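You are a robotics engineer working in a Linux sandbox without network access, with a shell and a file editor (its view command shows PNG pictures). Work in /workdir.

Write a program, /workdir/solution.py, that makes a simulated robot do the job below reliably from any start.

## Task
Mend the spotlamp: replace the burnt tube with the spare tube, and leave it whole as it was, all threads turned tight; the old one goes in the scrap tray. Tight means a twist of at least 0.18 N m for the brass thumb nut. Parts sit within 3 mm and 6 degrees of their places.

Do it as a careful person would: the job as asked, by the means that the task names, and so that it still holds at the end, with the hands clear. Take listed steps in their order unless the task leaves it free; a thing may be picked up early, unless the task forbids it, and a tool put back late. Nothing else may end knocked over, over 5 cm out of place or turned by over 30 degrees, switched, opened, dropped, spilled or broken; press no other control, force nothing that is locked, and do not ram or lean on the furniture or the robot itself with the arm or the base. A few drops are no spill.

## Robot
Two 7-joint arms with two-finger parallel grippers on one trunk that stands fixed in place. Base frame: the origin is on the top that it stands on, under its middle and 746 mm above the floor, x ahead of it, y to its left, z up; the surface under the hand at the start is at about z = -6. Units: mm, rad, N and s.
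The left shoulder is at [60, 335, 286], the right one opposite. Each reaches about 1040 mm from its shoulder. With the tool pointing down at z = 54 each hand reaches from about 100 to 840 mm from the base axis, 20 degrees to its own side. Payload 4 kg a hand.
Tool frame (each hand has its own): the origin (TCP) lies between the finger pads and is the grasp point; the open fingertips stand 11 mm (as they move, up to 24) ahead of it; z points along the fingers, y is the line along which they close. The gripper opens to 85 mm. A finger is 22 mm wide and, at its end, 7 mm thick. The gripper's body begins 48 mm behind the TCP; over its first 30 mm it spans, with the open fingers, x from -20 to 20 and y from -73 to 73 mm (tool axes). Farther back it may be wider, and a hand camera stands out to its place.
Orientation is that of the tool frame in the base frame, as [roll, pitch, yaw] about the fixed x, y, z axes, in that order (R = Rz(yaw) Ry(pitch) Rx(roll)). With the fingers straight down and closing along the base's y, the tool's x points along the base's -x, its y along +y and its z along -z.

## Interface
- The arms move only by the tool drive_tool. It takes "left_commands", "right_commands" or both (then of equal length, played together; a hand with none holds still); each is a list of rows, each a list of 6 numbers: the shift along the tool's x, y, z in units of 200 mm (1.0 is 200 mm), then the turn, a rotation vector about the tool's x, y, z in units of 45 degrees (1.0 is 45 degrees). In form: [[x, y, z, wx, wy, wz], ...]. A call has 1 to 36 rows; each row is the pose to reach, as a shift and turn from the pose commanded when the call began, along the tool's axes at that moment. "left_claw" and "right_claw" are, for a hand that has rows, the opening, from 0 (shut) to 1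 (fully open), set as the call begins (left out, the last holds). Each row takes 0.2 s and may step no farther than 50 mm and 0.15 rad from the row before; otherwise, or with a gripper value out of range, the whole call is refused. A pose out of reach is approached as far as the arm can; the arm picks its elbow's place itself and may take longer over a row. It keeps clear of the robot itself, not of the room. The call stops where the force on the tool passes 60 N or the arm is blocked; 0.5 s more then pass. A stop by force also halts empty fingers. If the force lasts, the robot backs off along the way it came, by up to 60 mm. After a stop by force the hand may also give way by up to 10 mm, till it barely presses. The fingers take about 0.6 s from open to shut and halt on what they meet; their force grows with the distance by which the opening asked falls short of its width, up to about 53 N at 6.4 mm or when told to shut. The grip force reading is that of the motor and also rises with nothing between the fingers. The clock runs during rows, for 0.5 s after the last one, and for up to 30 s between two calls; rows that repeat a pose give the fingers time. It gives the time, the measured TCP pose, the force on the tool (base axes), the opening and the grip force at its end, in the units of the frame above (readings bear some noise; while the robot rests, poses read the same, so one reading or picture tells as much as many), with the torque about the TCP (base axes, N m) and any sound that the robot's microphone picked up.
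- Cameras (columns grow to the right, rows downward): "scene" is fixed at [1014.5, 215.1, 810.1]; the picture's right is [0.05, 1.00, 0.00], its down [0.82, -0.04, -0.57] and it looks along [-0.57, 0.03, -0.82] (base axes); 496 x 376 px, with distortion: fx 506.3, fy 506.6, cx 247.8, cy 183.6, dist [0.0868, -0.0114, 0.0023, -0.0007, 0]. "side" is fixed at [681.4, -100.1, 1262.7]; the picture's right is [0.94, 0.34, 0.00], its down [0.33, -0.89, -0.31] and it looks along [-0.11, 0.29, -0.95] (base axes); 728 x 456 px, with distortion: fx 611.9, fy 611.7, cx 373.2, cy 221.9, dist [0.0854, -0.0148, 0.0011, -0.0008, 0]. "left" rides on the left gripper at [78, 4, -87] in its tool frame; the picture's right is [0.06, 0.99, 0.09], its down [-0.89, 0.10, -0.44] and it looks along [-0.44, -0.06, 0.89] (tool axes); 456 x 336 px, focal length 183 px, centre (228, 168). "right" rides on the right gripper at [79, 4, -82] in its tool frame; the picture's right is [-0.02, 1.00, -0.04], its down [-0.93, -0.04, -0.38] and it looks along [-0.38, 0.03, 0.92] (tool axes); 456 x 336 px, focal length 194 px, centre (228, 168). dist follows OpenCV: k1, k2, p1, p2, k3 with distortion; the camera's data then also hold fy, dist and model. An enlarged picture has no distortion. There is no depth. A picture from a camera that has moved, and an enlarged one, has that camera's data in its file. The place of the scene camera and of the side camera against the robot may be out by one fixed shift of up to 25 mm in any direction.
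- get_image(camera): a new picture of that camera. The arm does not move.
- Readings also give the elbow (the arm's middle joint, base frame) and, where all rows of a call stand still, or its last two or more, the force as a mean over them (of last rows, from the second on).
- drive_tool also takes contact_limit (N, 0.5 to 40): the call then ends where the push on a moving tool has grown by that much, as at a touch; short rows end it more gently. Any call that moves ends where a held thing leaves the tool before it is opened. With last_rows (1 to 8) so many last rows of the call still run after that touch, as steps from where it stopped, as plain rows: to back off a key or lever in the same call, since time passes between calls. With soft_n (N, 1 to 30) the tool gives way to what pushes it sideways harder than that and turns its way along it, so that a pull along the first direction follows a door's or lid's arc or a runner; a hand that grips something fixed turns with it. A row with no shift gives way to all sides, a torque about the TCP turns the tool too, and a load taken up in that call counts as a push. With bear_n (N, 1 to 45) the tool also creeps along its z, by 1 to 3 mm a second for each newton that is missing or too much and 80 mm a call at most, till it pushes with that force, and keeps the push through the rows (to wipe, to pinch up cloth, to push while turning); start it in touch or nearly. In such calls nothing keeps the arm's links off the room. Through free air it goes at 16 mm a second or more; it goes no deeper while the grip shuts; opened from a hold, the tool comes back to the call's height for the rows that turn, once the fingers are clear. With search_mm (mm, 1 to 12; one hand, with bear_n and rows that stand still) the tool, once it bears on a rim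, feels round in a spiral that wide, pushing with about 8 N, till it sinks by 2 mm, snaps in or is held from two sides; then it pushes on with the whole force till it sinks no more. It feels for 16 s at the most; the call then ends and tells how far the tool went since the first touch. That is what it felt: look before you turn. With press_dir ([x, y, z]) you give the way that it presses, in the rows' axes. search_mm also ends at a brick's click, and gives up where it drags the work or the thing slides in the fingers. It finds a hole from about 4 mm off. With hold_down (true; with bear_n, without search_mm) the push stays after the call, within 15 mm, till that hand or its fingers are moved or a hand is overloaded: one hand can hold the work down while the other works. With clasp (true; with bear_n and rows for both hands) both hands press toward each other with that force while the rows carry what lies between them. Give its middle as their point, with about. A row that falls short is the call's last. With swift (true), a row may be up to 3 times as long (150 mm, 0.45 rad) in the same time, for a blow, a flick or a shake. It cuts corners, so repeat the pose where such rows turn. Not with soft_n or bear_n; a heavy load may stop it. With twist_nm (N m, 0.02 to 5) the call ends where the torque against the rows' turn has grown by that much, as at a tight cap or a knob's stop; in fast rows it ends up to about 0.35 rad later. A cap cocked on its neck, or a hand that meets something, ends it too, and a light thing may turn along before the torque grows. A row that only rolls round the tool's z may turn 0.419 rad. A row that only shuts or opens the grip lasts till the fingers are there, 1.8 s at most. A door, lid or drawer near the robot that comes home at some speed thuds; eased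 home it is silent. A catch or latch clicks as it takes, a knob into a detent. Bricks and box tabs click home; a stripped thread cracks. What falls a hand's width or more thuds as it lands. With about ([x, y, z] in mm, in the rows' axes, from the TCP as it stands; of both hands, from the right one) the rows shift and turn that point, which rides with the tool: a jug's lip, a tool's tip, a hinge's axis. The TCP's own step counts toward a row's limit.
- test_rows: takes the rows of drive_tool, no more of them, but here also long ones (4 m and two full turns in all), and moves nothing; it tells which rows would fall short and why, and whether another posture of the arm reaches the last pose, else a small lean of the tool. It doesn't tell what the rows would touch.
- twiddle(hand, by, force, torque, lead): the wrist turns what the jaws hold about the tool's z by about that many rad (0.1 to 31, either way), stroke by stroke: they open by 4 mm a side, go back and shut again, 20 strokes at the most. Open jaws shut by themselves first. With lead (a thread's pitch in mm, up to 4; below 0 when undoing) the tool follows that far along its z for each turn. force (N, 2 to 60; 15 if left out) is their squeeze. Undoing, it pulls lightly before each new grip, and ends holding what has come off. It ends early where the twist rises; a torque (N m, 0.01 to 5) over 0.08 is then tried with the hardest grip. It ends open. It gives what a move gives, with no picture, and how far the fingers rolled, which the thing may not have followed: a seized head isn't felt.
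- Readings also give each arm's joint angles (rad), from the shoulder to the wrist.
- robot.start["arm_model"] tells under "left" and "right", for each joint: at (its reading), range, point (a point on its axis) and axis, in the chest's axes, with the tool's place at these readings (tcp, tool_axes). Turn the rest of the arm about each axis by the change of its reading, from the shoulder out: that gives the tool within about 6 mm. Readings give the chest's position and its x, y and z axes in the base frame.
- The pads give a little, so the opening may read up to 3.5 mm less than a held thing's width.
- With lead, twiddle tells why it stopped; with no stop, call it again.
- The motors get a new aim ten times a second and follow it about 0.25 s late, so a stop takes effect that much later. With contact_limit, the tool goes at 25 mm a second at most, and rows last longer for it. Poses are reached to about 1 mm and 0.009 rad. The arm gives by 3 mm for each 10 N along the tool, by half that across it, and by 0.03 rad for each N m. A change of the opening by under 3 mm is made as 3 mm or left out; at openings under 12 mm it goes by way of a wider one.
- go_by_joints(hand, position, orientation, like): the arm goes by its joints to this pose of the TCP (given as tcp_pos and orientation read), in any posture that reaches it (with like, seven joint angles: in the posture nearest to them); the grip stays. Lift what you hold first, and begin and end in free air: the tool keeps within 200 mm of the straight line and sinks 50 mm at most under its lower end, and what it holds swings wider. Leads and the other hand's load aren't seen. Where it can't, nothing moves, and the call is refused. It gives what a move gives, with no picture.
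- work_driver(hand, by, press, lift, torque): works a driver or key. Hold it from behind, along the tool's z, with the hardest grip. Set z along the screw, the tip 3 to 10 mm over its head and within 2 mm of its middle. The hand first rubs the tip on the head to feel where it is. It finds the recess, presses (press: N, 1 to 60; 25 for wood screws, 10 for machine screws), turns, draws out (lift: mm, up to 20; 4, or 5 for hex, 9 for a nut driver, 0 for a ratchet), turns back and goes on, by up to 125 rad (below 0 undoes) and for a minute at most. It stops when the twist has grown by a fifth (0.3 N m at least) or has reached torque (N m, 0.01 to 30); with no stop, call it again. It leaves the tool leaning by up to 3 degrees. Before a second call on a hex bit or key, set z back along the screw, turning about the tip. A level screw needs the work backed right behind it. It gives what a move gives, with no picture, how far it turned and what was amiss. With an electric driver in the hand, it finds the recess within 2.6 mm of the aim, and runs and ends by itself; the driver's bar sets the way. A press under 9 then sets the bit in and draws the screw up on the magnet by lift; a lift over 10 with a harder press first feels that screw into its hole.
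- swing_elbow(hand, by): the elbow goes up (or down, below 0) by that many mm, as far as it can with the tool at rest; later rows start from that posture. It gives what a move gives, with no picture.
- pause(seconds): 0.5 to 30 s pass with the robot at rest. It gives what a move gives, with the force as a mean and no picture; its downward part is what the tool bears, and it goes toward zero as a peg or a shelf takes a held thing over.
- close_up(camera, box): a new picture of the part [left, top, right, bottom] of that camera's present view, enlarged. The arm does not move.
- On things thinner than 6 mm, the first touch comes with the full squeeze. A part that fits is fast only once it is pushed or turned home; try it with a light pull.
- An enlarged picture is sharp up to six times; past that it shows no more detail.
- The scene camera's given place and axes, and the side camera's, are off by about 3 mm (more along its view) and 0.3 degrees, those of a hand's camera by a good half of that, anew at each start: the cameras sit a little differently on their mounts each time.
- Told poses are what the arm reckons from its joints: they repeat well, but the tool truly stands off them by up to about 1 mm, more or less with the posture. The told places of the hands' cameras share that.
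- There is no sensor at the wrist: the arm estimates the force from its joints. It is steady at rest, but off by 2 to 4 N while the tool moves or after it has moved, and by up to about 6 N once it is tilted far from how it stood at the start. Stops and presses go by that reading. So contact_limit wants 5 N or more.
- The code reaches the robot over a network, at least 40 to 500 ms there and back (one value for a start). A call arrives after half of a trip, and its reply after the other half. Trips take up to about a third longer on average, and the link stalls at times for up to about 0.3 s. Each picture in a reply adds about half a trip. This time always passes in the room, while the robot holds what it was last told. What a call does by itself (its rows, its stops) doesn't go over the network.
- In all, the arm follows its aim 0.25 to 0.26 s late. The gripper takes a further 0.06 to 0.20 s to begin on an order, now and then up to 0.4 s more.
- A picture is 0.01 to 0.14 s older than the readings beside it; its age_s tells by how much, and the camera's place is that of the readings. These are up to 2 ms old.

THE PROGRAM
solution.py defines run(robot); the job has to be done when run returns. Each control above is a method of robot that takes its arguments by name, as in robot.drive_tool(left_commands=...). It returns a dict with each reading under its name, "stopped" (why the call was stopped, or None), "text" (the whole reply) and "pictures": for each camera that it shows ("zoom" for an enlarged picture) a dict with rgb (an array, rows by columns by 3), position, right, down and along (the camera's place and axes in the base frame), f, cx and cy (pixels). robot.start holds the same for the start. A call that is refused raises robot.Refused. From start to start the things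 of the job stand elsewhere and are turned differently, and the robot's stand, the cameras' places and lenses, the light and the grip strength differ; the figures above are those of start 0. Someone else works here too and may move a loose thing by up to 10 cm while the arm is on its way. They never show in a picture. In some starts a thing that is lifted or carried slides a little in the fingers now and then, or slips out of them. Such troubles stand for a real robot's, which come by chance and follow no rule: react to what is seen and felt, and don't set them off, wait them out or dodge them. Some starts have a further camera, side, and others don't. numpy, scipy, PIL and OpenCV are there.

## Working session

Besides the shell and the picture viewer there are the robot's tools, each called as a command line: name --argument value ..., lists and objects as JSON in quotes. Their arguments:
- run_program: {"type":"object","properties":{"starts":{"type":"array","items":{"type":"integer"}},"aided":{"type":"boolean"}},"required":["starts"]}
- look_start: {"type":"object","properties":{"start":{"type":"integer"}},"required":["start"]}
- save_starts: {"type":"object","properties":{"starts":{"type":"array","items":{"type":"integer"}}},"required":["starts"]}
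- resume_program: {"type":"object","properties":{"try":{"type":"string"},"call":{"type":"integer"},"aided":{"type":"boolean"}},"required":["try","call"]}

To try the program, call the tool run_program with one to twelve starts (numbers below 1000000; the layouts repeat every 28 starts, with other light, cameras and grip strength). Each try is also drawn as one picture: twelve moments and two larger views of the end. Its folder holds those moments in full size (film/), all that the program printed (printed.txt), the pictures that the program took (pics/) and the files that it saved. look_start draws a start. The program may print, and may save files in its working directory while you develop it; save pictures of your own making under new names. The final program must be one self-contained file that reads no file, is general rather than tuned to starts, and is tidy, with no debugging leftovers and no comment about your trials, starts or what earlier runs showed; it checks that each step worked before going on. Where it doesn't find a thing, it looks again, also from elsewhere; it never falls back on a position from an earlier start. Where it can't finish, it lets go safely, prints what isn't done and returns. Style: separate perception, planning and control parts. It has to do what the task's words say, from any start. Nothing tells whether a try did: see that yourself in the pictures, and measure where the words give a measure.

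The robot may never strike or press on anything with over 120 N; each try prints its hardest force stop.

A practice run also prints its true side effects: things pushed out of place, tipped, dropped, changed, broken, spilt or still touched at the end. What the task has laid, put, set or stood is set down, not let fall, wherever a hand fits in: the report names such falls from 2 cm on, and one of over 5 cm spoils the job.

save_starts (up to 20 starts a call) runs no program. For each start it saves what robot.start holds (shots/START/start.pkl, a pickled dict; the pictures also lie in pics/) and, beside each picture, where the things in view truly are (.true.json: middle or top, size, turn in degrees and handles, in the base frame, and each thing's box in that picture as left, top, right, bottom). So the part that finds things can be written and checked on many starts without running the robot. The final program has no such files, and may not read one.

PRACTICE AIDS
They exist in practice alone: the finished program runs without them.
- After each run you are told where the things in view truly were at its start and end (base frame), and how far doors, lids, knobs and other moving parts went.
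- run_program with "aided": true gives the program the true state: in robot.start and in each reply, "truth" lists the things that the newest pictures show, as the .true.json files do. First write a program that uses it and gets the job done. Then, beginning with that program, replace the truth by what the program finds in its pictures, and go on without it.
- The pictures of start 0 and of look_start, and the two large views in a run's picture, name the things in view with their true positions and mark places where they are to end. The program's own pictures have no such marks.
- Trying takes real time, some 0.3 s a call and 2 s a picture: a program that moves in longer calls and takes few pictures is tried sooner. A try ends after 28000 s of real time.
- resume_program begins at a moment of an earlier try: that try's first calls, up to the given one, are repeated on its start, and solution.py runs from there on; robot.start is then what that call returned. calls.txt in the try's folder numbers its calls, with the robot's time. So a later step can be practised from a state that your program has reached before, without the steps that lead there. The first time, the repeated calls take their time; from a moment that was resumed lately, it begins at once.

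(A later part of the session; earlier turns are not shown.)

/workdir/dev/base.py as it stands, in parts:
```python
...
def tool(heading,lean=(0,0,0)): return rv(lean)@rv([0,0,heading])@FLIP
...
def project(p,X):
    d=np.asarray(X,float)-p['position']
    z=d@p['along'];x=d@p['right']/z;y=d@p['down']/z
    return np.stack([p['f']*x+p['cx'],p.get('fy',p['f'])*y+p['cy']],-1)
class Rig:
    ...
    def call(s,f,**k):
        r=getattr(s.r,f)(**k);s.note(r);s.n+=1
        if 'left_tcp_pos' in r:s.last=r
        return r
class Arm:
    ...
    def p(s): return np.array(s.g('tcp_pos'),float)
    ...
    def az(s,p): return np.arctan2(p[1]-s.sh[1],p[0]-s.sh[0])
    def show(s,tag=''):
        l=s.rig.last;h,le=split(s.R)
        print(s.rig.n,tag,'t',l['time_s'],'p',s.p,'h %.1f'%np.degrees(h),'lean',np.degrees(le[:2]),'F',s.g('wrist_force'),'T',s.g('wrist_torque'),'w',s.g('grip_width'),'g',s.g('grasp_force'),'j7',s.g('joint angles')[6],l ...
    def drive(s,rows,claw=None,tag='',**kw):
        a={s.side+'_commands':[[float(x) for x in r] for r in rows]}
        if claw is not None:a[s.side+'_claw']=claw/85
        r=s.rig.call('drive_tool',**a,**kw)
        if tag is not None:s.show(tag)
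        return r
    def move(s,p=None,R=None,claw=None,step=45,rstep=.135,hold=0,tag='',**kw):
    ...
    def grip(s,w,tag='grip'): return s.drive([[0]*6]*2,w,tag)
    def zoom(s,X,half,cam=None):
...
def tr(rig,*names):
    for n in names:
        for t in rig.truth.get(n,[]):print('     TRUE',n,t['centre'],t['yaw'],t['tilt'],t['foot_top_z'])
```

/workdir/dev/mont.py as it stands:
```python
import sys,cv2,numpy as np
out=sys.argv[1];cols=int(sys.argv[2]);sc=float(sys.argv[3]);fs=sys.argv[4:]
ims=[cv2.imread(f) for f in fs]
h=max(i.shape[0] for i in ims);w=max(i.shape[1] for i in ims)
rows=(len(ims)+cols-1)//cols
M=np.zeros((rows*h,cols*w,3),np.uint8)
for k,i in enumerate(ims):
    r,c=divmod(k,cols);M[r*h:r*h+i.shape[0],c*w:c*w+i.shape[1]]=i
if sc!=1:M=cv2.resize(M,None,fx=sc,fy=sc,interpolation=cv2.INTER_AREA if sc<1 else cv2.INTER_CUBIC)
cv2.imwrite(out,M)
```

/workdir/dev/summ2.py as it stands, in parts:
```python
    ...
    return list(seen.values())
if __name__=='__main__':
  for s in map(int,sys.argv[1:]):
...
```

```bash
cd /workdir; grep -v "lamp housing\|dict_keys" runs/004_start0/printed.txt | head -42 | cut -c1-260; ls runs/004_start0/pics | grep zoom.png | tr '\n' ' '
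```

```text
1 park t 4.0 p [ 329.7 -449.1  349. ] h 85.8 lean [0.17 0.01] F [-2.1, 0.1, -0.6] T [0.02, -0.34, 0.0] w 85.2 g 0.0 j7 1.88  
3 over t 12.1 p [456.  318.7 335.6] h -76.8 lean [-0.12 -0.24] F [0.4, 0.5, -1.0] T [0.15, 0.1, 0.16] w 45.2 g 0.0 j7 1.281  
5 hover e0 [-1.4  0.6 -0.2] t 15.2 p [372.9 300.2 122.9] h -77.2 lean [0.37 0.18] F [-0.1, -0.1, 0.1] T [-0.04, 0.22, 0.18] w 45.2 g 0.0 j7 1.147  
    err [ 0.9  0.2 -0.1] [ 0.37  0.18 -0.23]
9 down e0 [-0.1 -0.7  0.6] t 18.4 p [371.8 300.1  90.5] h -76.9 lean [ 0.02 -0.09] F [0.1, -0.3, -0.7] T [0.02, 0.11, 0.35] w 45.2 g 0.1 j7 1.124  
    err [-0.2  0.1 -0.5] [ 0.02 -0.09  0.11]
14 grip t 20.5 p [371.3 300.   90.6] h -76.9 lean [0.09 0.11] F [-2.2, -0.5, -0.3] T [0.02, 0.2, 0.41] w 23.2 g 14.8 j7 1.124  
     TRUE brass thumb nut [372.0, 300.0, 73.0] -148.0 0 [66.0, 81.0]
     TRUE brass thumb nut [541.0, 338.0, 73.0] -134.0 0 [66.0, 81.0]
19 tw t 49.5 p [371.2 299.7  92.8] h 103.1 lean [-0.06 -0.52] F [2.3, -1.0, -0.1] T [0.33, 0.51, 0.11] w 35.2 g 0.1 j7 -1.29  ['fingers rolled: -6.283', 'strokes: 3']
     TRUE brass thumb nut [372.0, 300.0, 74.0] -149.0 0 [67.0, 81.0]
     TRUE brass thumb nut [541.0, 338.0, 73.0] -134.0 0 [66.0, 81.0]
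22 tw t 89.6 p [371.  299.8  95.5] h 102.5 lean [ 0.11 -1.01] F [0.5, 0.7, -0.1] T [-0.05, 0.0, 0.04] w 35.2 g 0.0 j7 -1.281  ['fingers rolled: -6.283', 'strokes: 4']
     TRUE brass thumb nut [372.0, 300.0, 75.0] -150.0 0 [67.0, 82.0]
     TRUE brass thumb nut [541.0, 338.0, 73.0] -134.0 0 [66.0, 81.0]
25 tw t 130.1 p [370.8 299.5  97.6] h 102.3 lean [ 0.33 -1.49] F [1.2, -0.6, -0.2] T [0.2, 0.23, 0.14] w 35.2 g 0.0 j7 -1.292  ['fingers rolled: -6.283', 'strokes: 4']
     TRUE brass thumb nut [372.0, 300.0, 76.0] -150.0 0 [68.0, 83.0]
     TRUE brass thumb nut [541.0, 338.0, 73.0] -134.0 0 [66.0, 81.0]
28 tw t 170.2 p [370.9 299.  100.1] h 102.3 lean [ 0.62 -2.01] F [-0.1, 1.3, -1.1] T [-0.32, 0.03, 0.14] w 35.2 g 0.1 j7 -1.311  ['fingers rolled: -6.283', 'strokes: 4']
     TRUE brass thumb nut [372.0, 300.0, 77.0] -150.0 0 [69.0, 84.0]
     TRUE brass thumb nut [541.0, 338.0, 73.0] -134.0 0 [66.0, 81.0]
31 tw t 179.2 p [370.6 299.2 105.4] h -137.7 lean [ 0.72 -2.29] F [0.7, 0.6, -0.2] T [0.05, 0.36, 0.09] w 23.2 g 53.1 j7 -2.913 it has come off its thread and is still held ['fingers rolled: -2.094', 'strokes: 2', 'stopped: it has come off its thread and is st
     TRUE brass thumb nut [371.0, 300.0, 82.0] -30.0 2 [74.0, 90.0]
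     TRUE brass thumb nut [541.0, 338.0, 73.0] -134.0 0 [66.0, 81.0]
34 lift t 181.1 p [370.3 299.3 136. ] h -137.8 lean [ 0.8  -2.21] F [-0.3, 0.0, -2.4] T [0.13, 0.01, -0.17] w 23.2 g 52.7 j7 -2.902  
     TRUE brass thumb nut [371.0, 300.0, 112.0] -30.0 2 [104.0, 120.0]
     TRUE brass thumb nut [541.0, 338.0, 73.0] -134.0 0 [66.0, 81.0]
37 lift t 182.6 p [370.4 299.6 175.6] h -137.7 lean [ 0.72 -2.29] F [1.5, 0.6, -0.8] T [-0.07, 0.46, 0.13] w 23.2 g 52.9 j7 -2.89  
39 carry t 192.0 p [430.7 100.4 175.4] h -77.0 lean [ 0.19 -0.05] F [0.0, 1.9, -1.8] T [-0.22, 0.07, 0.13] w 23.2 g 52.5 j7 0.953  
40  t 193.3 p [429.8  98.8  53.6] h -76.8 lean [-0.05  0.2 ] F [0.2, 0.6, -0.1] T [-0.04, 0.09, 0.13] w 23.2 g 53.0 j7 1.042  
41 touch t 195.5 p [429.9  99.7  24.8] h -76.8 lean [-0.05  0.2 ] F [-0.1, -0.6, 1.7] T [0.27, 0.02, 0.14] w 23.2 g 53.1 j7 1.056 stopped in row 8 (left hand): the force on the tool changed by as much as was asked; the commanded pose now lies on the row's line
42 grip t 197.0 p [429.9  99.7  24.7] h -76.8 lean [-0.05  0.2 ] F [0.0, -1.0, 1.1] T [0.27, 0.0, 0.14] w 40.0 g 0.1 j7 1.056  
43  t 198.4 p [428.4 100.3 175.6] h -77.3 lean [-0.07 -0.23] F [1.0, 0.5, -1.6] T [0.04, 0.31, 0.21] w 40.0 g 0.1 j7 0.958  
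     TRUE brass thumb nut [430.0, 99.0, 2.0] 31.0 0 [-6.0, 9.0]
     TRUE brass thumb nut [541.0, 338.0, 73.0] -134.0 0 [66.0, 81.0]
47 hover e0 [-0.6  1.2 -1. ] t 202.0 p [541.  337.3 123.2] h -76.8 lean [-0.01  0.02] F [0.0, 0.5, -2.0] T [0.11, 0.18, 0.2] w 45.2 g 0.1 j7 1.566  
    err [ 0.  -0.7  0.2] [-0.01  0.02  0.22]
51 down e0 [ 0.2  0.3 -0.2] t 205.3 p [540.8 337.4  91.2] h -76.8 lean [-0.02  0.09] F [1.0, 1.9, -0.3] T [-0.36, 0.15, 0.07] w 45.2 g 0.0 j7 1.58  
    err [-0.2 -0.6  0.2] [-0.02  0.09  0.22]
56 grip t 207.9 p [540.9 337.4  91.1] h -76.8 lean [ 0.01 -0.03] F [1.2, 2.0, -0.4] T [-0.38, 0.17, 0.05] w 24.0 g 16.4 j7 1.58  
     TRUE brass thumb nut [430.0, 99.0, 2.0] 31.0 0 [-6.0, 9.0]
     TRUE brass thumb nut [541.0, 338.0, 73.0] -134.0 0 [66.0, 81.0]
009_zoom.png 013_zoom.png 015_zoom.png 018_zoom.png 020_zoom.png 024_zoom.png 028_zoom.png 032_zoom.png 036_zoom.png 039_zoom.png 042_zoom.png 052_zoom.png 057_zoom.png 061_zoom.png 063_zoom.png 066_zoom.png 068_zoom.png 072_zoom.png 076_zoom.png 079_zoom.png 089_zoom.png 
```

```bash
cd /workdir/runs/004_start0/pics && python3 ../../../dev/mont.py ../../../view/a.png 3 1 009_zoom.png 013_zoom.png 018_zoom.png 020_zoom.png 039_zoom.png 042_zoom.png 068_zoom.png 076_zoom.png 089_zoom.png
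```

```text
(no output)
```

View /workdir/view/a.png

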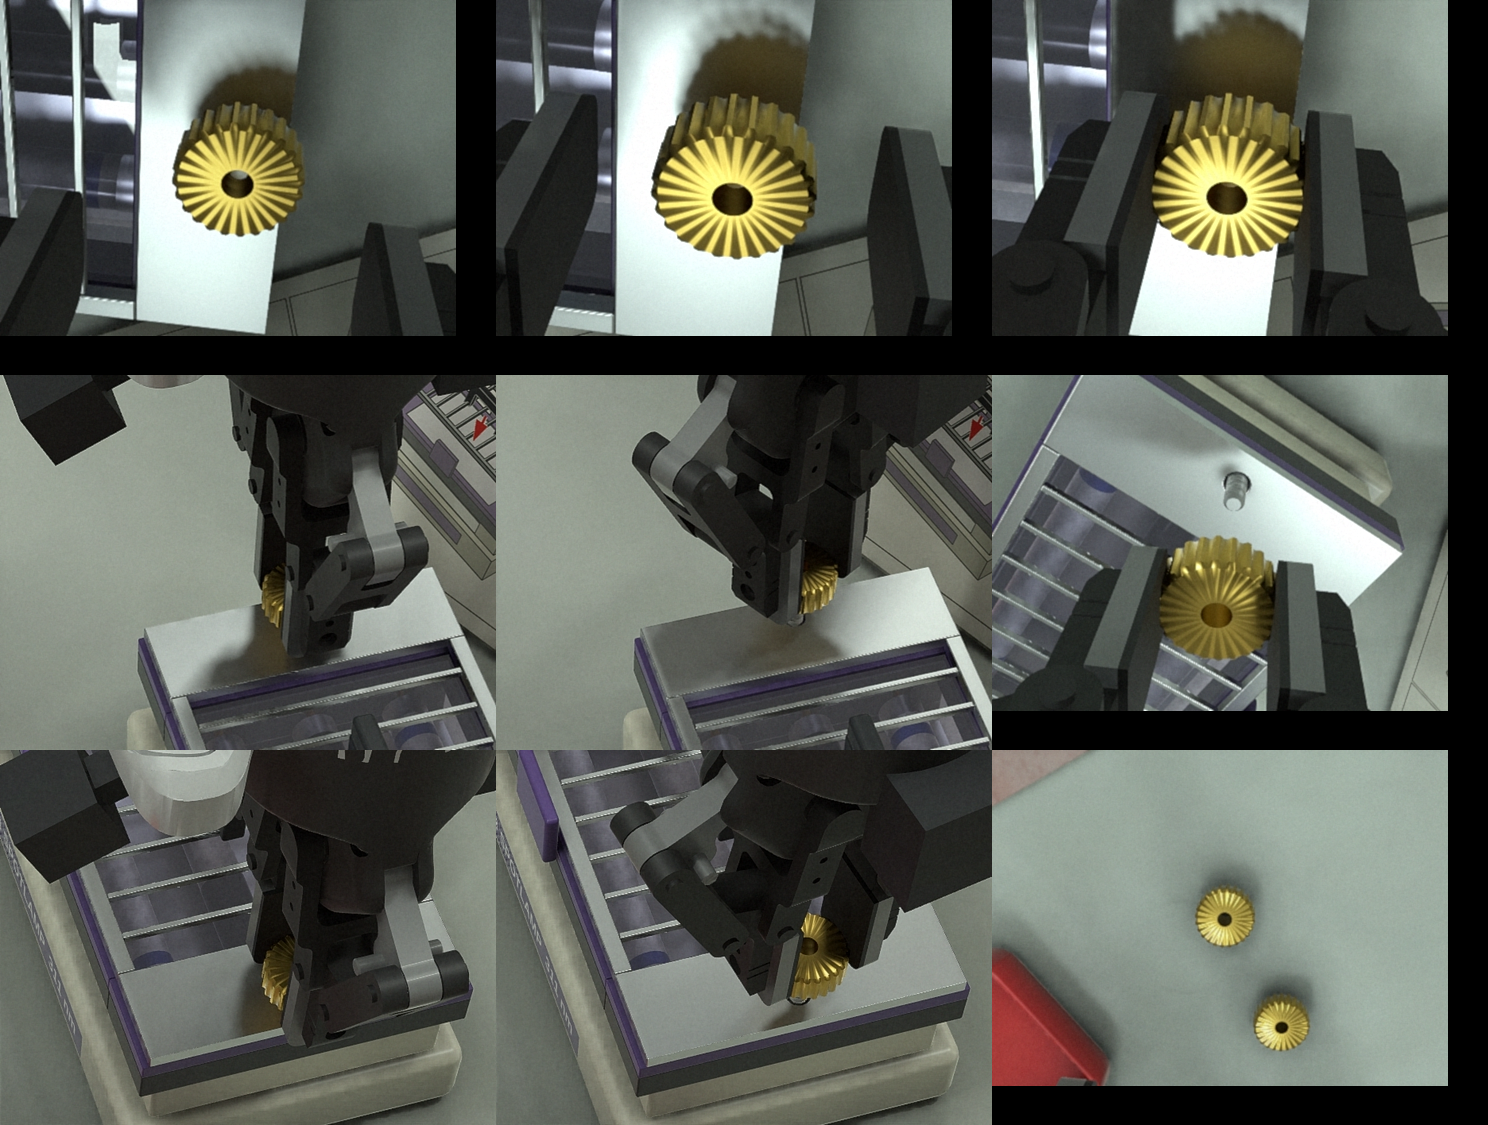

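```bash
cd /workdir
cat dev/base.py > solution.py; cat >> solution.py <<'E'
def run(robot):
    rig=Rig(robot);L=Arm(rig,'left')
    c=np.array([456.4,319,-5.7]);yaw=np.radians(12.8);z0=c[2]
    u=np.array([np.cos(yaw),np.sin(yaw),0]);v=np.array([-u[1],u[0],0])
    def views(z):
        for hd in (yaw-np.pi/2,yaw):
            R=tool(hd);L.move(c+[0,0,170]-R[:,0]*40,R,claw=85,tag=None)
            L.zoom(c+[0,0,z],115)
            L.zoom([c+[0,0,z]+u*75,c+[0,0,z]-u*75],60)
    R=tool(yaw)
    parks=[np.array([330,160,0]),np.array([300,20,0]),np.array([230,-110,0])]
    for name,dv,zt,w,park in [('safety grille',0,74,30,parks[0]),('filter screen',-55,67.5,24,parks[1]),('tube retainer',-47,49.5,28,parks[2])]:
        views(60)
        g=c+v*dv+[0,0,zt+24]
        L.move(g+[0,0,30],R,claw=w,tag=None);L.zoom(g-[0,0,20],50)
        L.move(g,R,step=8,contact_limit=8,tag=name);L.grip(0)
        L.zoom(g-[0,0,20],50);L.zoom(c+[0,0,60],60,'scene');tr(rig,name,'lamp housing')
        L.move(g+[0,0,45],R,step=5,contact_limit=15,tag='lift')
        L.zoom(g+[0,0,25],50);L.zoom(c+[0,0,80],60,'scene');tr(rig,name,'lamp housing')
        q=park+v*dv;q[2]=L.p[2]
        L.move(q,R,step=30,tag='carry');q[2]=70;L.move(q,R,step=20,tag=None);q[2]=10
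        L.move(q,R,step=5,contact_limit=7,tag='set');L.zoom(park,60,'scene');tr(rig,name)
        L.grip(w,None);L.move(L.p+[0,0,150],tag=None);L.zoom(park,110);tr(rig,name)
    views(40)
    g=c+[0,0,39.5+24-9]
    L.move(g+[0,0,40],R,claw=24,tag=None);L.zoom(g-[0,0,20],50)
    L.move(g,R,step=8,contact_limit=8,tag='tube');L.zoom(g-[0,0,15],60);L.grip(12)
    L.zoom(c+[0,0,60],60,'scene');tr(rig,'burnt tube','lamp housing')
    for k in range(4):
        L.move(g+[0,0,3*k+3],R,step=3,hold=2,contact_limit=35,tag='lift')
    L.move(g+[0,0,60],R,step=5,contact_limit=35,tag='lift')
    L.zoom(c+[0,0,80],60,'scene');tr(rig,'burnt tube','lamp housing')
    L.zoom([c+[0,0,40]+u*70,c+[0,0,40]-u*70],40)
    L.move(g+[0,0,70]-v*60,R,tag=None)
    L.zoom([c+[0,0,40]+u*70,c+[0,0,40]-u*70],40)
E
sed -i "s/l\['stopped'\] or '',\[x for x/(l['stopped'] or '')[:60],[x for x/; s/'left joints','right joints'/'left joints','right joints','stopped'/" dev/base.py solution.py
```

```text
(no output)
```

resume_program --try "runs/004_start0" --call 76 --aided true

```text
start 0: the program ran to its end; ended at 472 s after 140 calls; force stops 0; side effects: uv burnt is still touched; picture: runs/005_start0/film.png
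truly, at the start (base frame, mm): lamp housing middle [456.0, 319.0, 35.0], turned 13.0 degrees; tube middle [463.0, 288.0, 34.0], turned 13.0 degrees; spare tube middle [665.0, 380.0, 2.0], turned -56.0 degrees; tube middle [449.0, 350.0, 34.0], turned 13.0 degrees; tube retainer middle [456.0, 319.0, 48.0], turned 13.0 degrees; filter screen middle [456.0, 319.0, 65.0], turned 13.0 degrees; safety grille middle [456.0, 319.0, 74.0], turned 13.0 degrees; brass thumb nut middle [372.0, 300.0, 73.0], turned -147.0 degrees; brass thumb nut middle [541.0, 338.0, 73.0], turned -134.0 degrees; burnt tube middle [456.0, 319.0, 34.0], turned 13.0 degrees; scrap top [579.0, 201.0, -2.0], turned 145.0 degrees; spotlamp leaflet middle [348.0, 508.0, 118.0], turned 41.0 degrees; scrap tray middle [579.0, 201.0, 8.0], turned 145.0 degrees
truly, at the end (base frame, mm): lamp housing middle [456.0, 319.0, 35.0], turned 13.0 degrees; tube middle [464.0, 288.0, 34.0], turned 13.0 degrees; spare tube middle [665.0, 380.0, 2.0], turned -56.0 degrees; tube middle [449.0, 351.0, 34.0], turned 13.0 degrees; tube retainer middle [230.0, -110.0, 0.0], turned 13.0 degrees; filter screen middle [301.0, 20.0, 5.0], turned 13.0 degrees; safety grille middle [331.0, 160.0, 8.0], turned 12.0 degrees; brass thumb nut middle [430.0, 99.0, 2.0], turned 31.0 degrees; brass thumb nut middle [470.0, 60.0, 2.0], turned 41.0 degrees; burnt tube middle [470.0, 261.0, 102.0], turned 13.0 degrees; scrap top [579.0, 201.0, -2.0], turned 145.0 degrees; scrap tray middle [579.0, 201.0, 8.0], turned 145.0 degrees; spotlamp leaflet middle [348.0, 508.0, 118.0], turned 41.0 degrees; tube rest middle [761.0, 355.0, 4.0], turned 9.0 degrees
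, 0.07] w 4.8 g 49.6 j7 -1.023 stopped in row 12 (left hand): the force on the tool changed 
     TRUE filter screen [301.0, 20.0, 5.0] 13.0 0 [-6.0, 17.0]
     TRUE filter screen [301.0, 20.0, 5.0] 13.0 0 [-6.0, 17.0]
86 tube retainer t 426.9 p [466.7 273.5  67.6] h 13.0 lean [0.2  0.05] F [0.8, 0.5, 0.7] T [0.05, 0.17, 0.11] w 27.5 g 0.1 j7 -0.595  
87 grip t 428.4 p [466.7 273.   67.6] h 13.0 lean [0.09 0.02] F [2.2, -1.2, 0.5] T [0.03, 0.71, -0.14] w 8.5 g 52.8 j7 -0.593  
     TRUE tube retainer [456.0, 320.0, 48.0] 13.0 0 [43.0, 54.0]
     TRUE lamp housing [456.0, 319.0, 35.0] 13.0 0 [-6.0, 75.0]
92 lift t 432.0 p [467.1 274.4 112.9] h 13.0 lean [-0.03 -0.01] F [0.0, 0.1, -2.6] T [0.01, 0.03, -0.03] w 8.5 g 52.9 j7 -0.552  
     TRUE tube retainer [456.0, 321.0, 94.0] 13.0 0 [88.0, 99.0]
     TRUE lamp housing [456.0, 319.0, 35.0] 13.0 0 [-6.0, 75.0]
97 carry t 437.0 p [ 237.9 -155.7  112.8] h 12.5 lean [ 0.06 -0.1 ] F [1.0, 2.3, -0.1] T [-0.25, 0.31, 0.08] w 8.5 g 53.5 j7 -1.597  
99 set t 441.5 p [ 240.4 -156.2   18.9] h 12.5 lean [-0.09 -0.02] F [-0.4, 0.9, 1.1] T [-0.09, -0.28, 0.12] w 8.5 g 52.5 j7 -1.63 stopped in row 12 (left hand): the force on the tool changed 
     TRUE tube retainer [230.0, -110.0, 0.0] 13.0 0 [-6.0, 5.0]
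     TRUE tube retainer [230.0, -110.0, 0.0] 13.0 0 [-6.0, 5.0]
121 tube t 459.0 p [456.2 319.   49.5] h 12.7 lean [0.01 0.12] F [-1.6, 1.9, 2.0] T [-0.14, -0.18, 0.15] w 23.5 g 0.0 j7 -0.689  
124 grip t 460.7 p [456.5 318.6  49.8] h 12.6 lean [0.01 0.12] F [-1.8, 1.2, 3.0] T [-0.1, -0.23, 0.18] w 14.5 g 15.5 j7 -0.689  
     TRUE burnt tube [456.0, 319.0, 34.0] 13.0 11 [25.0, 43.0]
     TRUE lamp housing [456.0, 319.0, 35.0] 13.0 0 [-6.0, 75.0]
127 lift t 462.4 p [456.8 319.2  51. ] h 13.0 lean [-0.14 -0.33] F [-0.3, -0.3, -0.2] T [0.09, -0.16, 0.11] w 14.5 g 16.0 j7 -0.693  
128 lift t 463.9 p [456.3 319.1  54.8] h 12.9 lean [0.02 0.01] F [-0.7, -0.3, -0.5] T [0.1, -0.18, 0.17] w 14.5 g 15.8 j7 -0.682  
129 lift t 465.3 p [456.  318.9  57.8] h 12.9 lean [-0.09 -0.02] F [0.3, 0.8, -1.3] T [-0.04, 0.08, 0.28] w 14.5 g 15.6 j7 -0.679  
130 lift t 466.8 p [456.9 319.7  60.9] h 12.4 lean [-0.03 -0.01] F [0.3, 0.6, -1.7] T [-0.02, -0.01, 0.01] w 14.5 g 16.0 j7 -0.682  
131 lift t 469.4 p [456.  317.9 109.1] h 12.9 lean [0.06 0.13] F [-0.1, 1.0, -1.7] T [0.14, 0.16, -0.01] w 14.5 g 15.9 j7 -0.621  
     TRUE burnt tube [456.0, 318.0, 93.0] 13.0 11 [84.0, 102.0]
     TRUE lamp housing [456.0, 319.0, 35.0] 13.0 0 [-6.0, 75.0]
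```

```bash
cd /workdir; grep -v "lamp housing\|dict_keys" runs/005_start0/printed.txt | head -17 | cut -c1-200; ls runs/005_start0/pics | grep zoom.png | tr '\n' ' '
```

```text
16 safety grille t 368.4 p [455.8 319.3  92.3] h 12.9 lean [ 0.34 -0.04] F [0.4, 1.7, 0.8] T [-0.09, 0.21, 0.18] w 30.0 g 0.0 j7 -0.136  
17 grip t 369.9 p [455.8 319.2  92.6] h 12.9 lean [ 0.34 -0.04] F [-0.1, 1.0, 1.2] T [0.01, -0.02, 0.16] w 7.2 g 52.6 j7 -0.136  
     TRUE safety grille [456.0, 319.0, 74.0] 13.0 0 [60.0, 88.0]
22 lift t 373.3 p [456.8 318.6 137.7] h 12.9 lean [-0.23  0.07] F [0.9, 1.6, -4.0] T [-0.11, 0.26, -0.15] w 7.2 g 52.5 j7 -0.147  
     TRUE safety grille [457.0, 319.0, 118.0] 13.0 0 [104.0, 133.0]
27 carry t 376.3 p [329.4 160.4 137. ] h 12.9 lean [-0.2  -0.05] F [0.0, 1.6, -1.4] T [-0.01, 0.0, 0.05] w 7.2 g 52.2 j7 -0.73  
29 set t 380.6 p [330.2 160.1  26.9] h 12.4 lean [ 0.23 -0.07] F [-0.2, 0.8, -1.1] T [-0.23, -0.13, 0.16] w 7.2 g 52.8 j7 -0.688 stopped in row 11 (left hand): the force on the tool changed 
     TRUE safety grille [331.0, 160.0, 8.0] 12.0 0 [-6.0, 22.0]
     TRUE safety grille [331.0, 160.0, 8.0] 12.0 0 [-6.0, 22.0]
51 filter screen t 396.9 p [467.8 265.3  85.5] h 12.9 lean [ 0.1  -0.04] F [1.7, 0.6, 0.4] T [-0.03, 0.2, 0.15] w 24.5 g 0.0 j7 -0.192  
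52 grip t 398.4 p [467.8 265.3  85.6] h 12.9 lean [ 0.13 -0.15] F [1.6, 0.8, 0.6] T [-0.07, 0.06, 0.12] w 4.8 g 49.4 j7 -0.192  
     TRUE filter screen [456.0, 319.0, 65.0] 13.0 0 [54.0, 76.0]
57 lift t 401.9 p [469.4 265.4 131.9] h 12.9 lean [ 0.01 -0.18] F [1.0, 1.1, -2.2] T [-0.12, 0.41, 0.04] w 4.8 g 49.4 j7 -0.222  
     TRUE filter screen [458.0, 319.0, 111.0] 13.0 0 [99.0, 122.0]
62 carry t 405.9 p [310.7 -32.8 131.4] h 12.5 lean [0.16 0.21] F [1.3, 2.0, -1.1] T [-0.15, 0.29, 0.14] w 4.8 g 49.9 j7 -1.059  
64 set t 410.4 p [312.4 -33.5  26. ] h 13.0 lean [-0.04 -0.24] F [0.9, 1.2, -0.2] T [-0.11, 0.28, 0.07] w 4.8 g 49.6 j7 -1.023 stopped in row 12 (left hand): the force on the tool changed 
     TRUE filter screen [301.0, 20.0, 5.0] 13.0 0 [-6.0, 17.0]
093_zoom.png 095_zoom.png 096_zoom.png 099_zoom.png 101_zoom.png 102_zoom.png 105_zoom.png 109_zoom.png 111_zoom.png 114_zoom.png 116_zoom.png 121_zoom.png 125_zoom.png 128_zoom.png 130_zoom.png 131_zoom.png 134_zoom.png 136_zoom.png 137_zoom.png 140_zoom.png 144_zoom.png 146_zoom.png 149_zoom.png 151_zoom.png 156_zoom.png 160_zoom.png 163_zoom.png 165_zoom.png 166_zoom.png 169_zoom.png 171_zoom.png 172_zoom.png 175_zoom.png 179_zoom.png 181_zoom.png 184_zoom.png 186_zoom.png 191_zoom.png 195_zoom.png 198_zoom.png 200_zoom.png 201_zoom.png 204_zoom.png 206_zoom.png 207_zoom.png 210_zoom.png 213_zoom.png 216_zoom.png 223_zoom.png 225_zoom.png 226_zoom.png 229_zoom.png 230_zoom.png 
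```

```bash
cd /workdir/runs/005_start0/pics && python3 ../../../dev/mont.py ../../../view/a.png 4 1 $(for i in 093 109 128 144 163 179 198 213 216 223 229 230; do echo ${i}_zoom.png; done)
```

```text
(no output)
```

View /workdir/view/a.png

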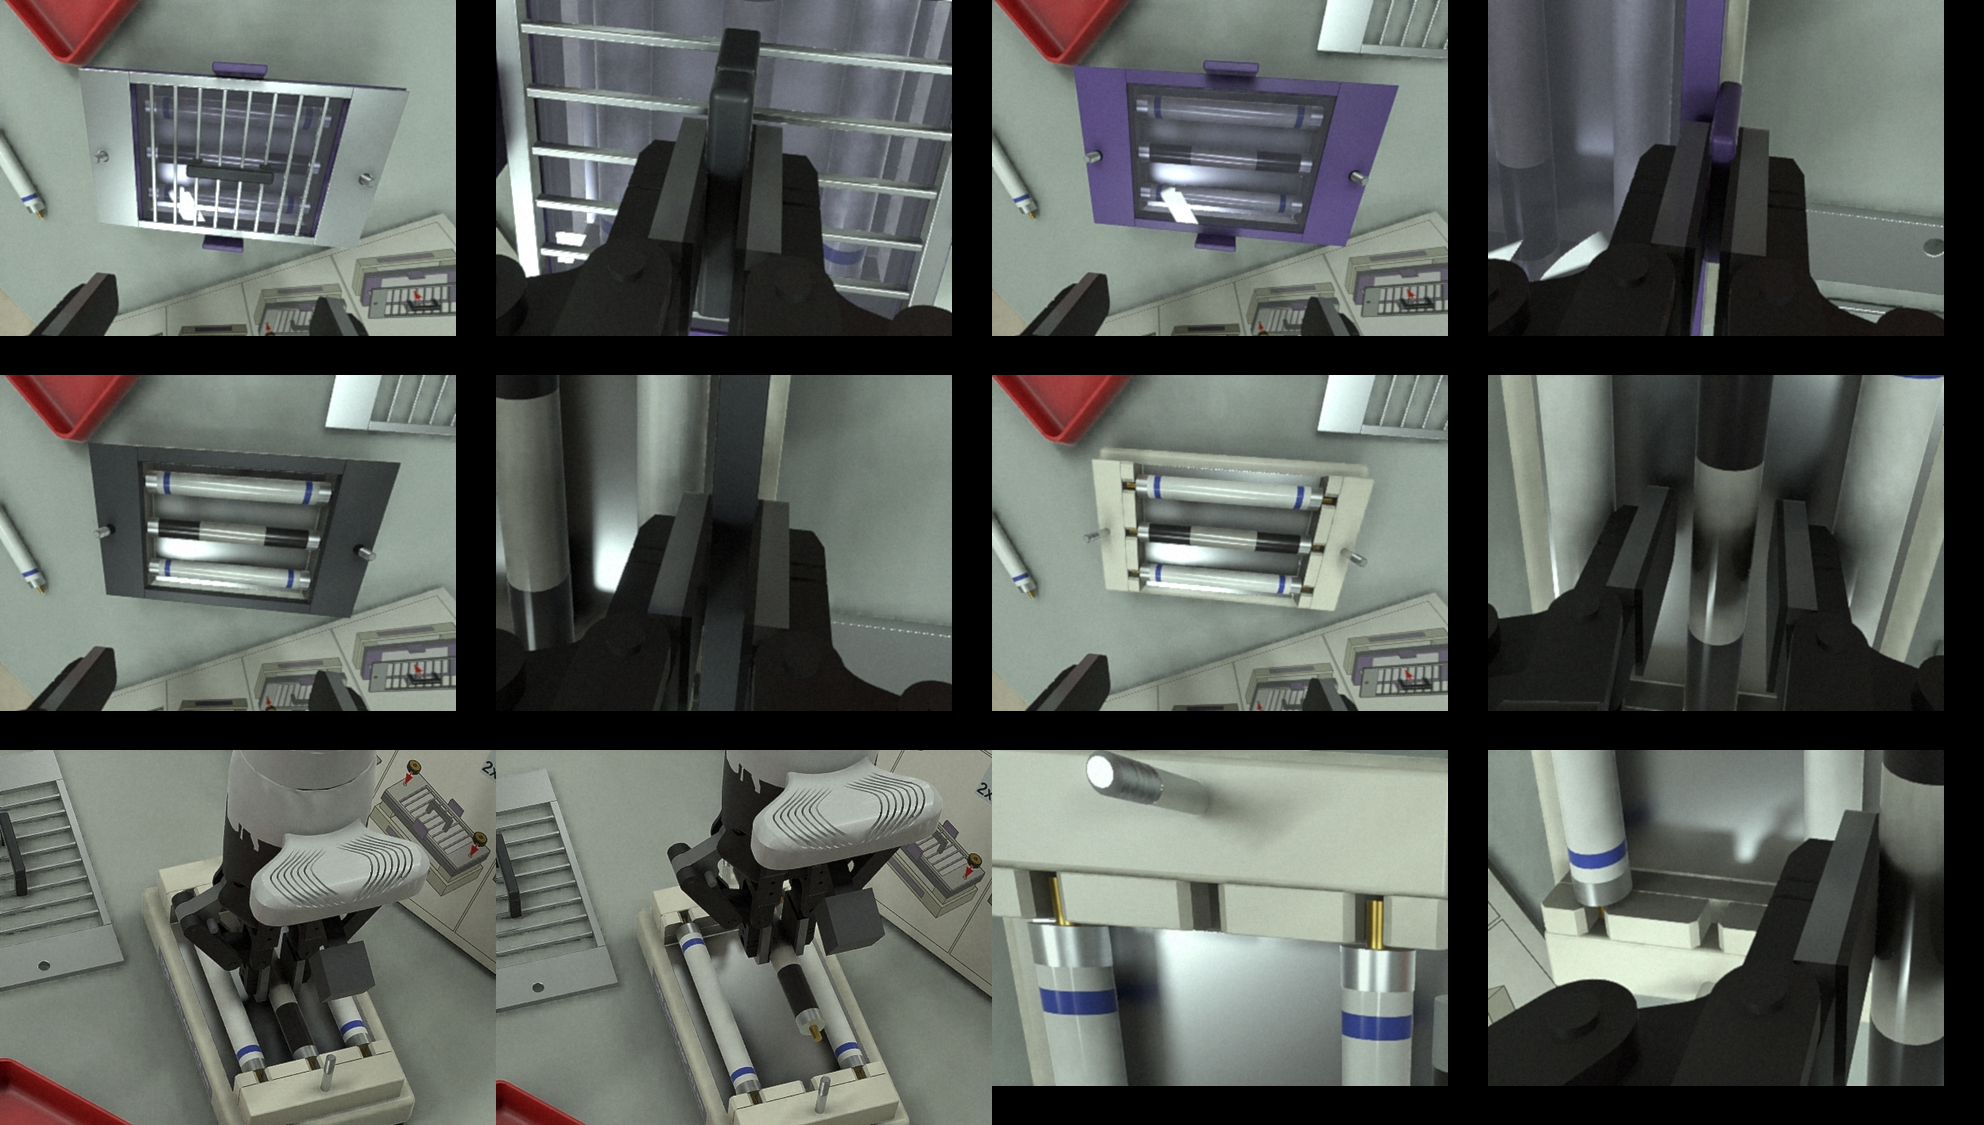

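```bash
cd /workdir
cat dev/base.py > solution.py; cat >> solution.py <<'E'
import time
def run(robot):
    rig=Rig(robot);L=Arm(rig,'left');t0=time.time()
    c=np.array([456.4,319,-5.7]);yaw=np.radians(12.8);z0=c[2]
    u=np.array([np.cos(yaw),np.sin(yaw),0]);v=np.array([-u[1],u[0],0])
    R=tool(np.radians(55));L.move([579,201,120],R,tag=None);L.move([579,201,50],R,tag=None);L.move([579,201,10],R,step=5,contact_limit=6,tag='tray');L.grip(24);L.move([579,201,130],R,tag=None);L.zoom([579,201,0],100)
    def err(p,R): return np.r_[L.p-p,np.degrees(Rot.from_matrix(L.R@R.T).as_rotvec())]
    R=tool(yaw)
    for p in ([456,319,130.],[500,250,130.]):
        p=np.array(p)
        L.move(p,R,tag=None);print('arrive',err(p,R))
        rig.call('pause',seconds=1);print('pause',err(p,R))
        L.drive([[0]*6]*3,tag=None);print('still',err(p,R))
        for k in range(5):
            L.move(p,R,tag=None);print('corr',err(p,R))
        for k in range(1,7):
            L.drive([[0,0,2/200,0,0,0]],tag=None);print('down2',err(p-[0,0,2*k],R))
    print(time.time()-t0)
    log=[]
    for name,q,z,half in [('housing',c,40,115),('grille',[331,160,0],0,115),('screen',[301,20,0],0,115),('retainer',[230,-110,0],0,115),('spare',[665,380,0],0,90)]:
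        q=np.array(q,float);q[2]=z0+z
        for hd in (-2.2,-0.75,0.75,2.2):
            R=tool(L.az(q)+hd);L.move(q+[0,0,110 if name!='spare' else 90]-R[:,0]*35,R,claw=85,tag=None)
            r=L.zoom(q,half);log.append((name,r['pictures']['zoom'],L.p,L.R))
    pickle.dump(log,open('geo.pkl','wb'));print(time.time()-t0,rig.last['time_s'])
    R=tool(yaw);g=c+u*70-v*70+[0,0,34]
    L.move(g+[0,0,100],R,claw=0,tag=None);L.move(g,R,step=10,contact_limit=8,tag='beside')
    for k in range(1,9):
        L.move(g+v*1.5*k,R,hold=2,tag='push')
        if np.linalg.norm(L.g('wrist_force'))>15:break
    L.move(g,R);L.move(g+[0,0,100],R);L.zoom(c,100);tr(rig,'lamp housing')
E
```

```text
(no output)
```

resume_program --try "runs/005_start0" --call 216 --aided true

```text
start 0: the program ran to its end; ended at 621 s after 113 calls; force stops 0; side effects: none; picture: runs/006_start0/film.png
truly, at the start (base frame, mm): lamp housing middle [456.0, 319.0, 35.0], turned 13.0 degrees; tube middle [463.0, 288.0, 34.0], turned 13.0 degrees; spare tube middle [665.0, 380.0, 2.0], turned -56.0 degrees; tube middle [449.0, 350.0, 34.0], turned 13.0 degrees; tube retainer middle [456.0, 319.0, 48.0], turned 13.0 degrees; filter screen middle [456.0, 319.0, 65.0], turned 13.0 degrees; safety grille middle [456.0, 319.0, 74.0], turned 13.0 degrees; brass thumb nut middle [372.0, 300.0, 73.0], turned -147.0 degrees; brass thumb nut middle [541.0, 338.0, 73.0], turned -134.0 degrees; burnt tube middle [456.0, 319.0, 34.0], turned 13.0 degrees; scrap top [579.0, 201.0, -2.0], turned 145.0 degrees; spotlamp leaflet middle [348.0, 508.0, 118.0], turned 41.0 degrees; scrap tray middle [579.0, 201.0, 8.0], turned 145.0 degrees
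truly, at the end (base frame, mm): lamp housing middle [454.0, 327.0, 35.0], turned 17.0 degrees; tube middle [463.0, 296.0, 34.0], turned 17.0 degrees; spare tube middle [665.0, 380.0, 2.0], turned -56.0 degrees; tube middle [445.0, 357.0, 34.0], turned 17.0 degrees; tube retainer middle [230.0, -110.0, 0.0], turned 13.0 degrees; filter screen middle [301.0, 20.0, 5.0], turned 13.0 degrees; safety grille middle [331.0, 160.0, 8.0], turned 12.0 degrees; brass thumb nut middle [430.0, 99.0, 2.0], turned 31.0 degrees; brass thumb nut middle [470.0, 60.0, 2.0], turned 41.0 degrees; burnt tube middle [579.0, 202.0, 5.0], turned 55.0 degrees; scrap top [579.0, 201.0, -2.0], turned 145.0 degrees; scrap tray middle [579.0, 201.0, 8.0], turned 145.0 degrees; tube rest middle [761.0, 355.0, 4.0], turned 9.0 degrees; spotlamp leaflet middle [348.0, 508.0, 118.0], turned 41.0 degrees
]
corr [-0.6  -0.5   0.1   0.39 -0.03  0.09]
corr [ 0.4   1.    0.4  -0.09 -0.02  0.09]
down2 [-0.3  -0.1  -0.2  -0.11  0.09  0.09]
down2 [-0.2   0.1  -0.3  -0.09 -0.02  0.09]
down2 [ 0.5   0.1   0.3  -0.09 -0.02  0.09]
down2 [ 0.6   0.3  -0.1  -0.11  0.09  0.09]
down2 [ 0.5   0.1  -0.1  -0.11  0.09  0.09]
down2 [ 0.4   0.4  -0.1  -0.11  0.09  0.09]
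arrive [-0.4  -0.4  -0.6   0.04  0.24 -0.31]
pause [-0.6  -0.7   0.2  -0.11  0.09 -0.31]
still [-0.6  -0.7   0.2  -0.11  0.09 -0.31]
corr [ 0.4   0.5   0.3  -0.11  0.09  0.21]
corr [-0.6   0.2  -0.4   0.15 -0.26 -0.08]
corr [ 0.1  -0.1   0.4   0.15 -0.26 -0.08]
corr [ 0.1  -0.4  -0.8  -0.38  0.21 -0.08]
corr [ 0.3   1.    0.2   0.16  0.21 -0.08]
down2 [ 0.1   0.7   0.1   0.16  0.21 -0.08]
down2 [ 0.5   0.5   0.8   0.18  0.16 -0.08]
down2 [ 0.2   0.8   1.1   0.16  0.21 -0.08]
down2 [ 0.4   0.5   0.5   0.16  0.21 -0.08]
down2 [ 0.4   0.4   0.5   0.16  0.21 -0.08]
down2 [ 0.2   0.7   0.4   0.16  0.21 -0.08]
22.720038890838623
92.3291494846344 598.8
101 beside t 607.8 p [539.3 266.   27.8] h 13.0 lean [-0.15  0.26] F [0.7, 0.1, 0.8] T [0.02, 0.08, 0.08] w 0.0 g 39.6 j7 -0.887  
102 push t 609.1 p [540.6 267.8  29.1] h 12.5 lean [0.39 0.26] F [0.2, -0.1, -1.3] T [0.15, -0.02, 0.11] w 0.0 g 38.9 j7 -0.881  
103 push t 610.3 p [539.9 267.7  28.4] h 12.9 lean [-0.27 -0.24] F [0.3, -2.8, -1.2] T [0.14, -0.18, 0.11] w 0.0 g 39.7 j7 -0.888  
104 push t 611.6 p [539.8 267.9  28.5] h 12.8 lean [-0.18 -0.16] F [2.9, -6.6, -3.4] T [0.12, -0.11, 0.16] w 0.0 g 39.9 j7 -0.885  
105 push t 612.8 p [539.6 270.4  29. ] h 12.7 lean [-0.29 -0.18] F [3.8, -9.5, -1.0] T [0.24, 0.02, 0.04] w 0.0 g 40.3 j7 -0.878  
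106 push t 614.1 p [538.4 274.   29.5] h 12.8 lean [ 0.25 -0.18] F [5.0, -9.1, 1.1] T [0.04, 0.14, 0.1] w 0.0 g 39.4 j7 -0.881  
107 push t 615.3 p [538.3 274.   29.6] h 12.6 lean [-0.08 -0.08] F [4.4, -9.1, 2.5] T [0.06, 0.14, 0.06] w 0.0 g 40.0 j7 -0.871  
108 push t 616.6 p [538.4 274.1  28.8] h 12.8 lean [-0.02 -0.01] F [3.2, -12.9, 6.0] T [0.05, 0.16, 0.08] w 0.0 g 38.9 j7 -0.873  
109 push t 617.8 p [537.7 279.9  26.9] h 12.8 lean [-0.02 -0.01] F [6.1, -10.9, 1.9] T [-0.06, 0.2, 0.13] w 0.0 g 39.4 j7 -0.866  
110  t 618.7 p [537.1 273.5  25.3] h 13.2 lean [0.5  0.53] F [0.5, 1.4, -2.1] T [-0.26, 0.08, 0.28] w 0.0 g 39.8 j7 -0.883  
111  t 620.1 p [540.5 266.7 129.1] h 12.5 lean [-0.03 -0.01] F [0.5, -0.3, -1.7] T [0.11, -0.05, 0.06] w 0.0 g 39.5 j7 -0.782  
     TRUE lamp housing [454.0, 327.0, 35.0] 17.0 0 [-6.0, 75.0]
```

```bash
cd /workdir; tail -2 runs/005_start0/calls.txt; ls runs/006_start0; head -33 runs/006_start0/printed.txt | cut -c1-200
```

```text
215 472.0 s close_up
216 472.3 s close_up
calls.txt
film
film.png
geo.pkl
pics
printed.txt
solution.py
3 tray t 478.5 p [579.  201.7  21.9] h 55.1 lean [0.05 0.07] F [1.1, -0.1, 2.6] T [-0.22, 0.17, 0.07] w 14.5 g 15.7 j7 -1.421 stopped in row 8 (left hand): the force on the tool changed  
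4 grip t 479.9 p [579.  201.7  21.8] h 55.1 lean [0.05 0.07] F [1.2, -0.2, 1.9] T [-0.22, 0.15, 0.06] w 23.5 g 0.1 j7 -1.421  
arrive [ 0.1   1.7  -0.6  -0.2  -0.04 -0.48]
pause [ 0.4   1.4  -0.6  -0.11  0.09 -0.42]
still [ 0.4   1.4  -0.5  -0.11  0.09 -0.42]
corr [ 0.7  -0.1   0.4  -0.09 -0.02  0.09]
corr [-0.8   0.   -0.8  -0.11  0.09  0.09]
corr [ 0.6  -0.2   0.4  -0.09 -0.02  0.09]
corr [-0.6  -0.5   0.1   0.39 -0.03  0.09]
corr [ 0.4   1.    0.4  -0.09 -0.02  0.09]
down2 [-0.3  -0.1  -0.2  -0.11  0.09  0.09]
down2 [-0.2   0.1  -0.3  -0.09 -0.02  0.09]
down2 [ 0.5   0.1   0.3  -0.09 -0.02  0.09]
down2 [ 0.6   0.3  -0.1  -0.11  0.09  0.09]
down2 [ 0.5   0.1  -0.1  -0.11  0.09  0.09]
down2 [ 0.4   0.4  -0.1  -0.11  0.09  0.09]
arrive [-0.4  -0.4  -0.6   0.04  0.24 -0.31]
pause [-0.6  -0.7   0.2  -0.11  0.09 -0.31]
still [-0.6  -0.7   0.2  -0.11  0.09 -0.31]
corr [ 0.4   0.5   0.3  -0.11  0.09  0.21]
corr [-0.6   0.2  -0.4   0.15 -0.26 -0.08]
corr [ 0.1  -0.1   0.4   0.15 -0.26 -0.08]
corr [ 0.1  -0.4  -0.8  -0.38  0.21 -0.08]
corr [ 0.3   1.    0.2   0.16  0.21 -0.08]
down2 [ 0.1   0.7   0.1   0.16  0.21 -0.08]
down2 [ 0.5   0.5   0.8   0.18  0.16 -0.08]
down2 [ 0.2   0.8   1.1   0.16  0.21 -0.08]
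down2 [ 0.4   0.5   0.5   0.16  0.21 -0.08]
down2 [ 0.4   0.4   0.5   0.16  0.21 -0.08]
down2 [ 0.2   0.7   0.4   0.16  0.21 -0.08]
22.720038890838623
92.3291494846344 598.8
101 beside t 607.8 p [539.3 266.   27.8] h 13.0 lean [-0.15  0.26] F [0.7, 0.1, 0.8] T [0.02, 0.08, 0.08] w 0.0 g 39.6 j7 -0.887  
```

```bash
cd /workdir
cat > dev/ortho.py <<'E'
import sys;sys.path.insert(0,'/workdir/dev')
from base import *
import json
def load(f):
    j=json.load(open(f.replace('.png','.json')));p={k:(np.array(v) if isinstance(v,list) else v) for k,v in j.items()};p['rgb']=cv2.imread(f)[:,:,::-1].copy();return p
def ortho(p,c,yaw,z,U=(-110,110),V=(-68,68),k=4,grid=True):
    u=np.array([np.cos(yaw),np.sin(yaw),0]);v=np.array([-u[1],u[0],0])
    a,b=np.meshgrid(np.arange(U[0]*k,U[1]*k)/k,np.arange(V[1]*k,V[0]*k,-1)/k)
    X=np.array([c[0],c[1],z])+a[...,None]*u+b[...,None]*v
    m=project(p,X).astype(np.float32)-.5
    im=cv2.remap(p['rgb'],m[...,0],m[...,1],cv2.INTER_CUBIC)[:,:,::-1].copy()
    if grid:
        for x in range(U[0]//10*10,U[1],10):
            for y in range(V[0]//10*10,V[1],10):
                cv2.circle(im,(int((x-U[0])*k),int((V[1]-y)*k)),2 if x%50==0 and y%50==0 else 1,(0,0,255),-1)
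    return im
if __name__=='__main__':
    G=pickle.load(open('/workdir/runs/006_start0/geo.pkl','rb'))
    y=np.radians(12.8)
    A=[ortho(G[0][1],[456.4,319],y,43.3),ortho(G[4][1],[331,160],np.radians(12.3),-1.7),ortho(G[9][1],[301,20],y,-.2),ortho(G[13][1],[230,-110],np.radians(12.6),5.3)]
    cv2.imwrite('/workdir/view/a.png',np.vstack([np.hstack(A[:2]),np.hstack(A[2:])]))
E
python3 dev/ortho.py
```

```text
(no output)
```

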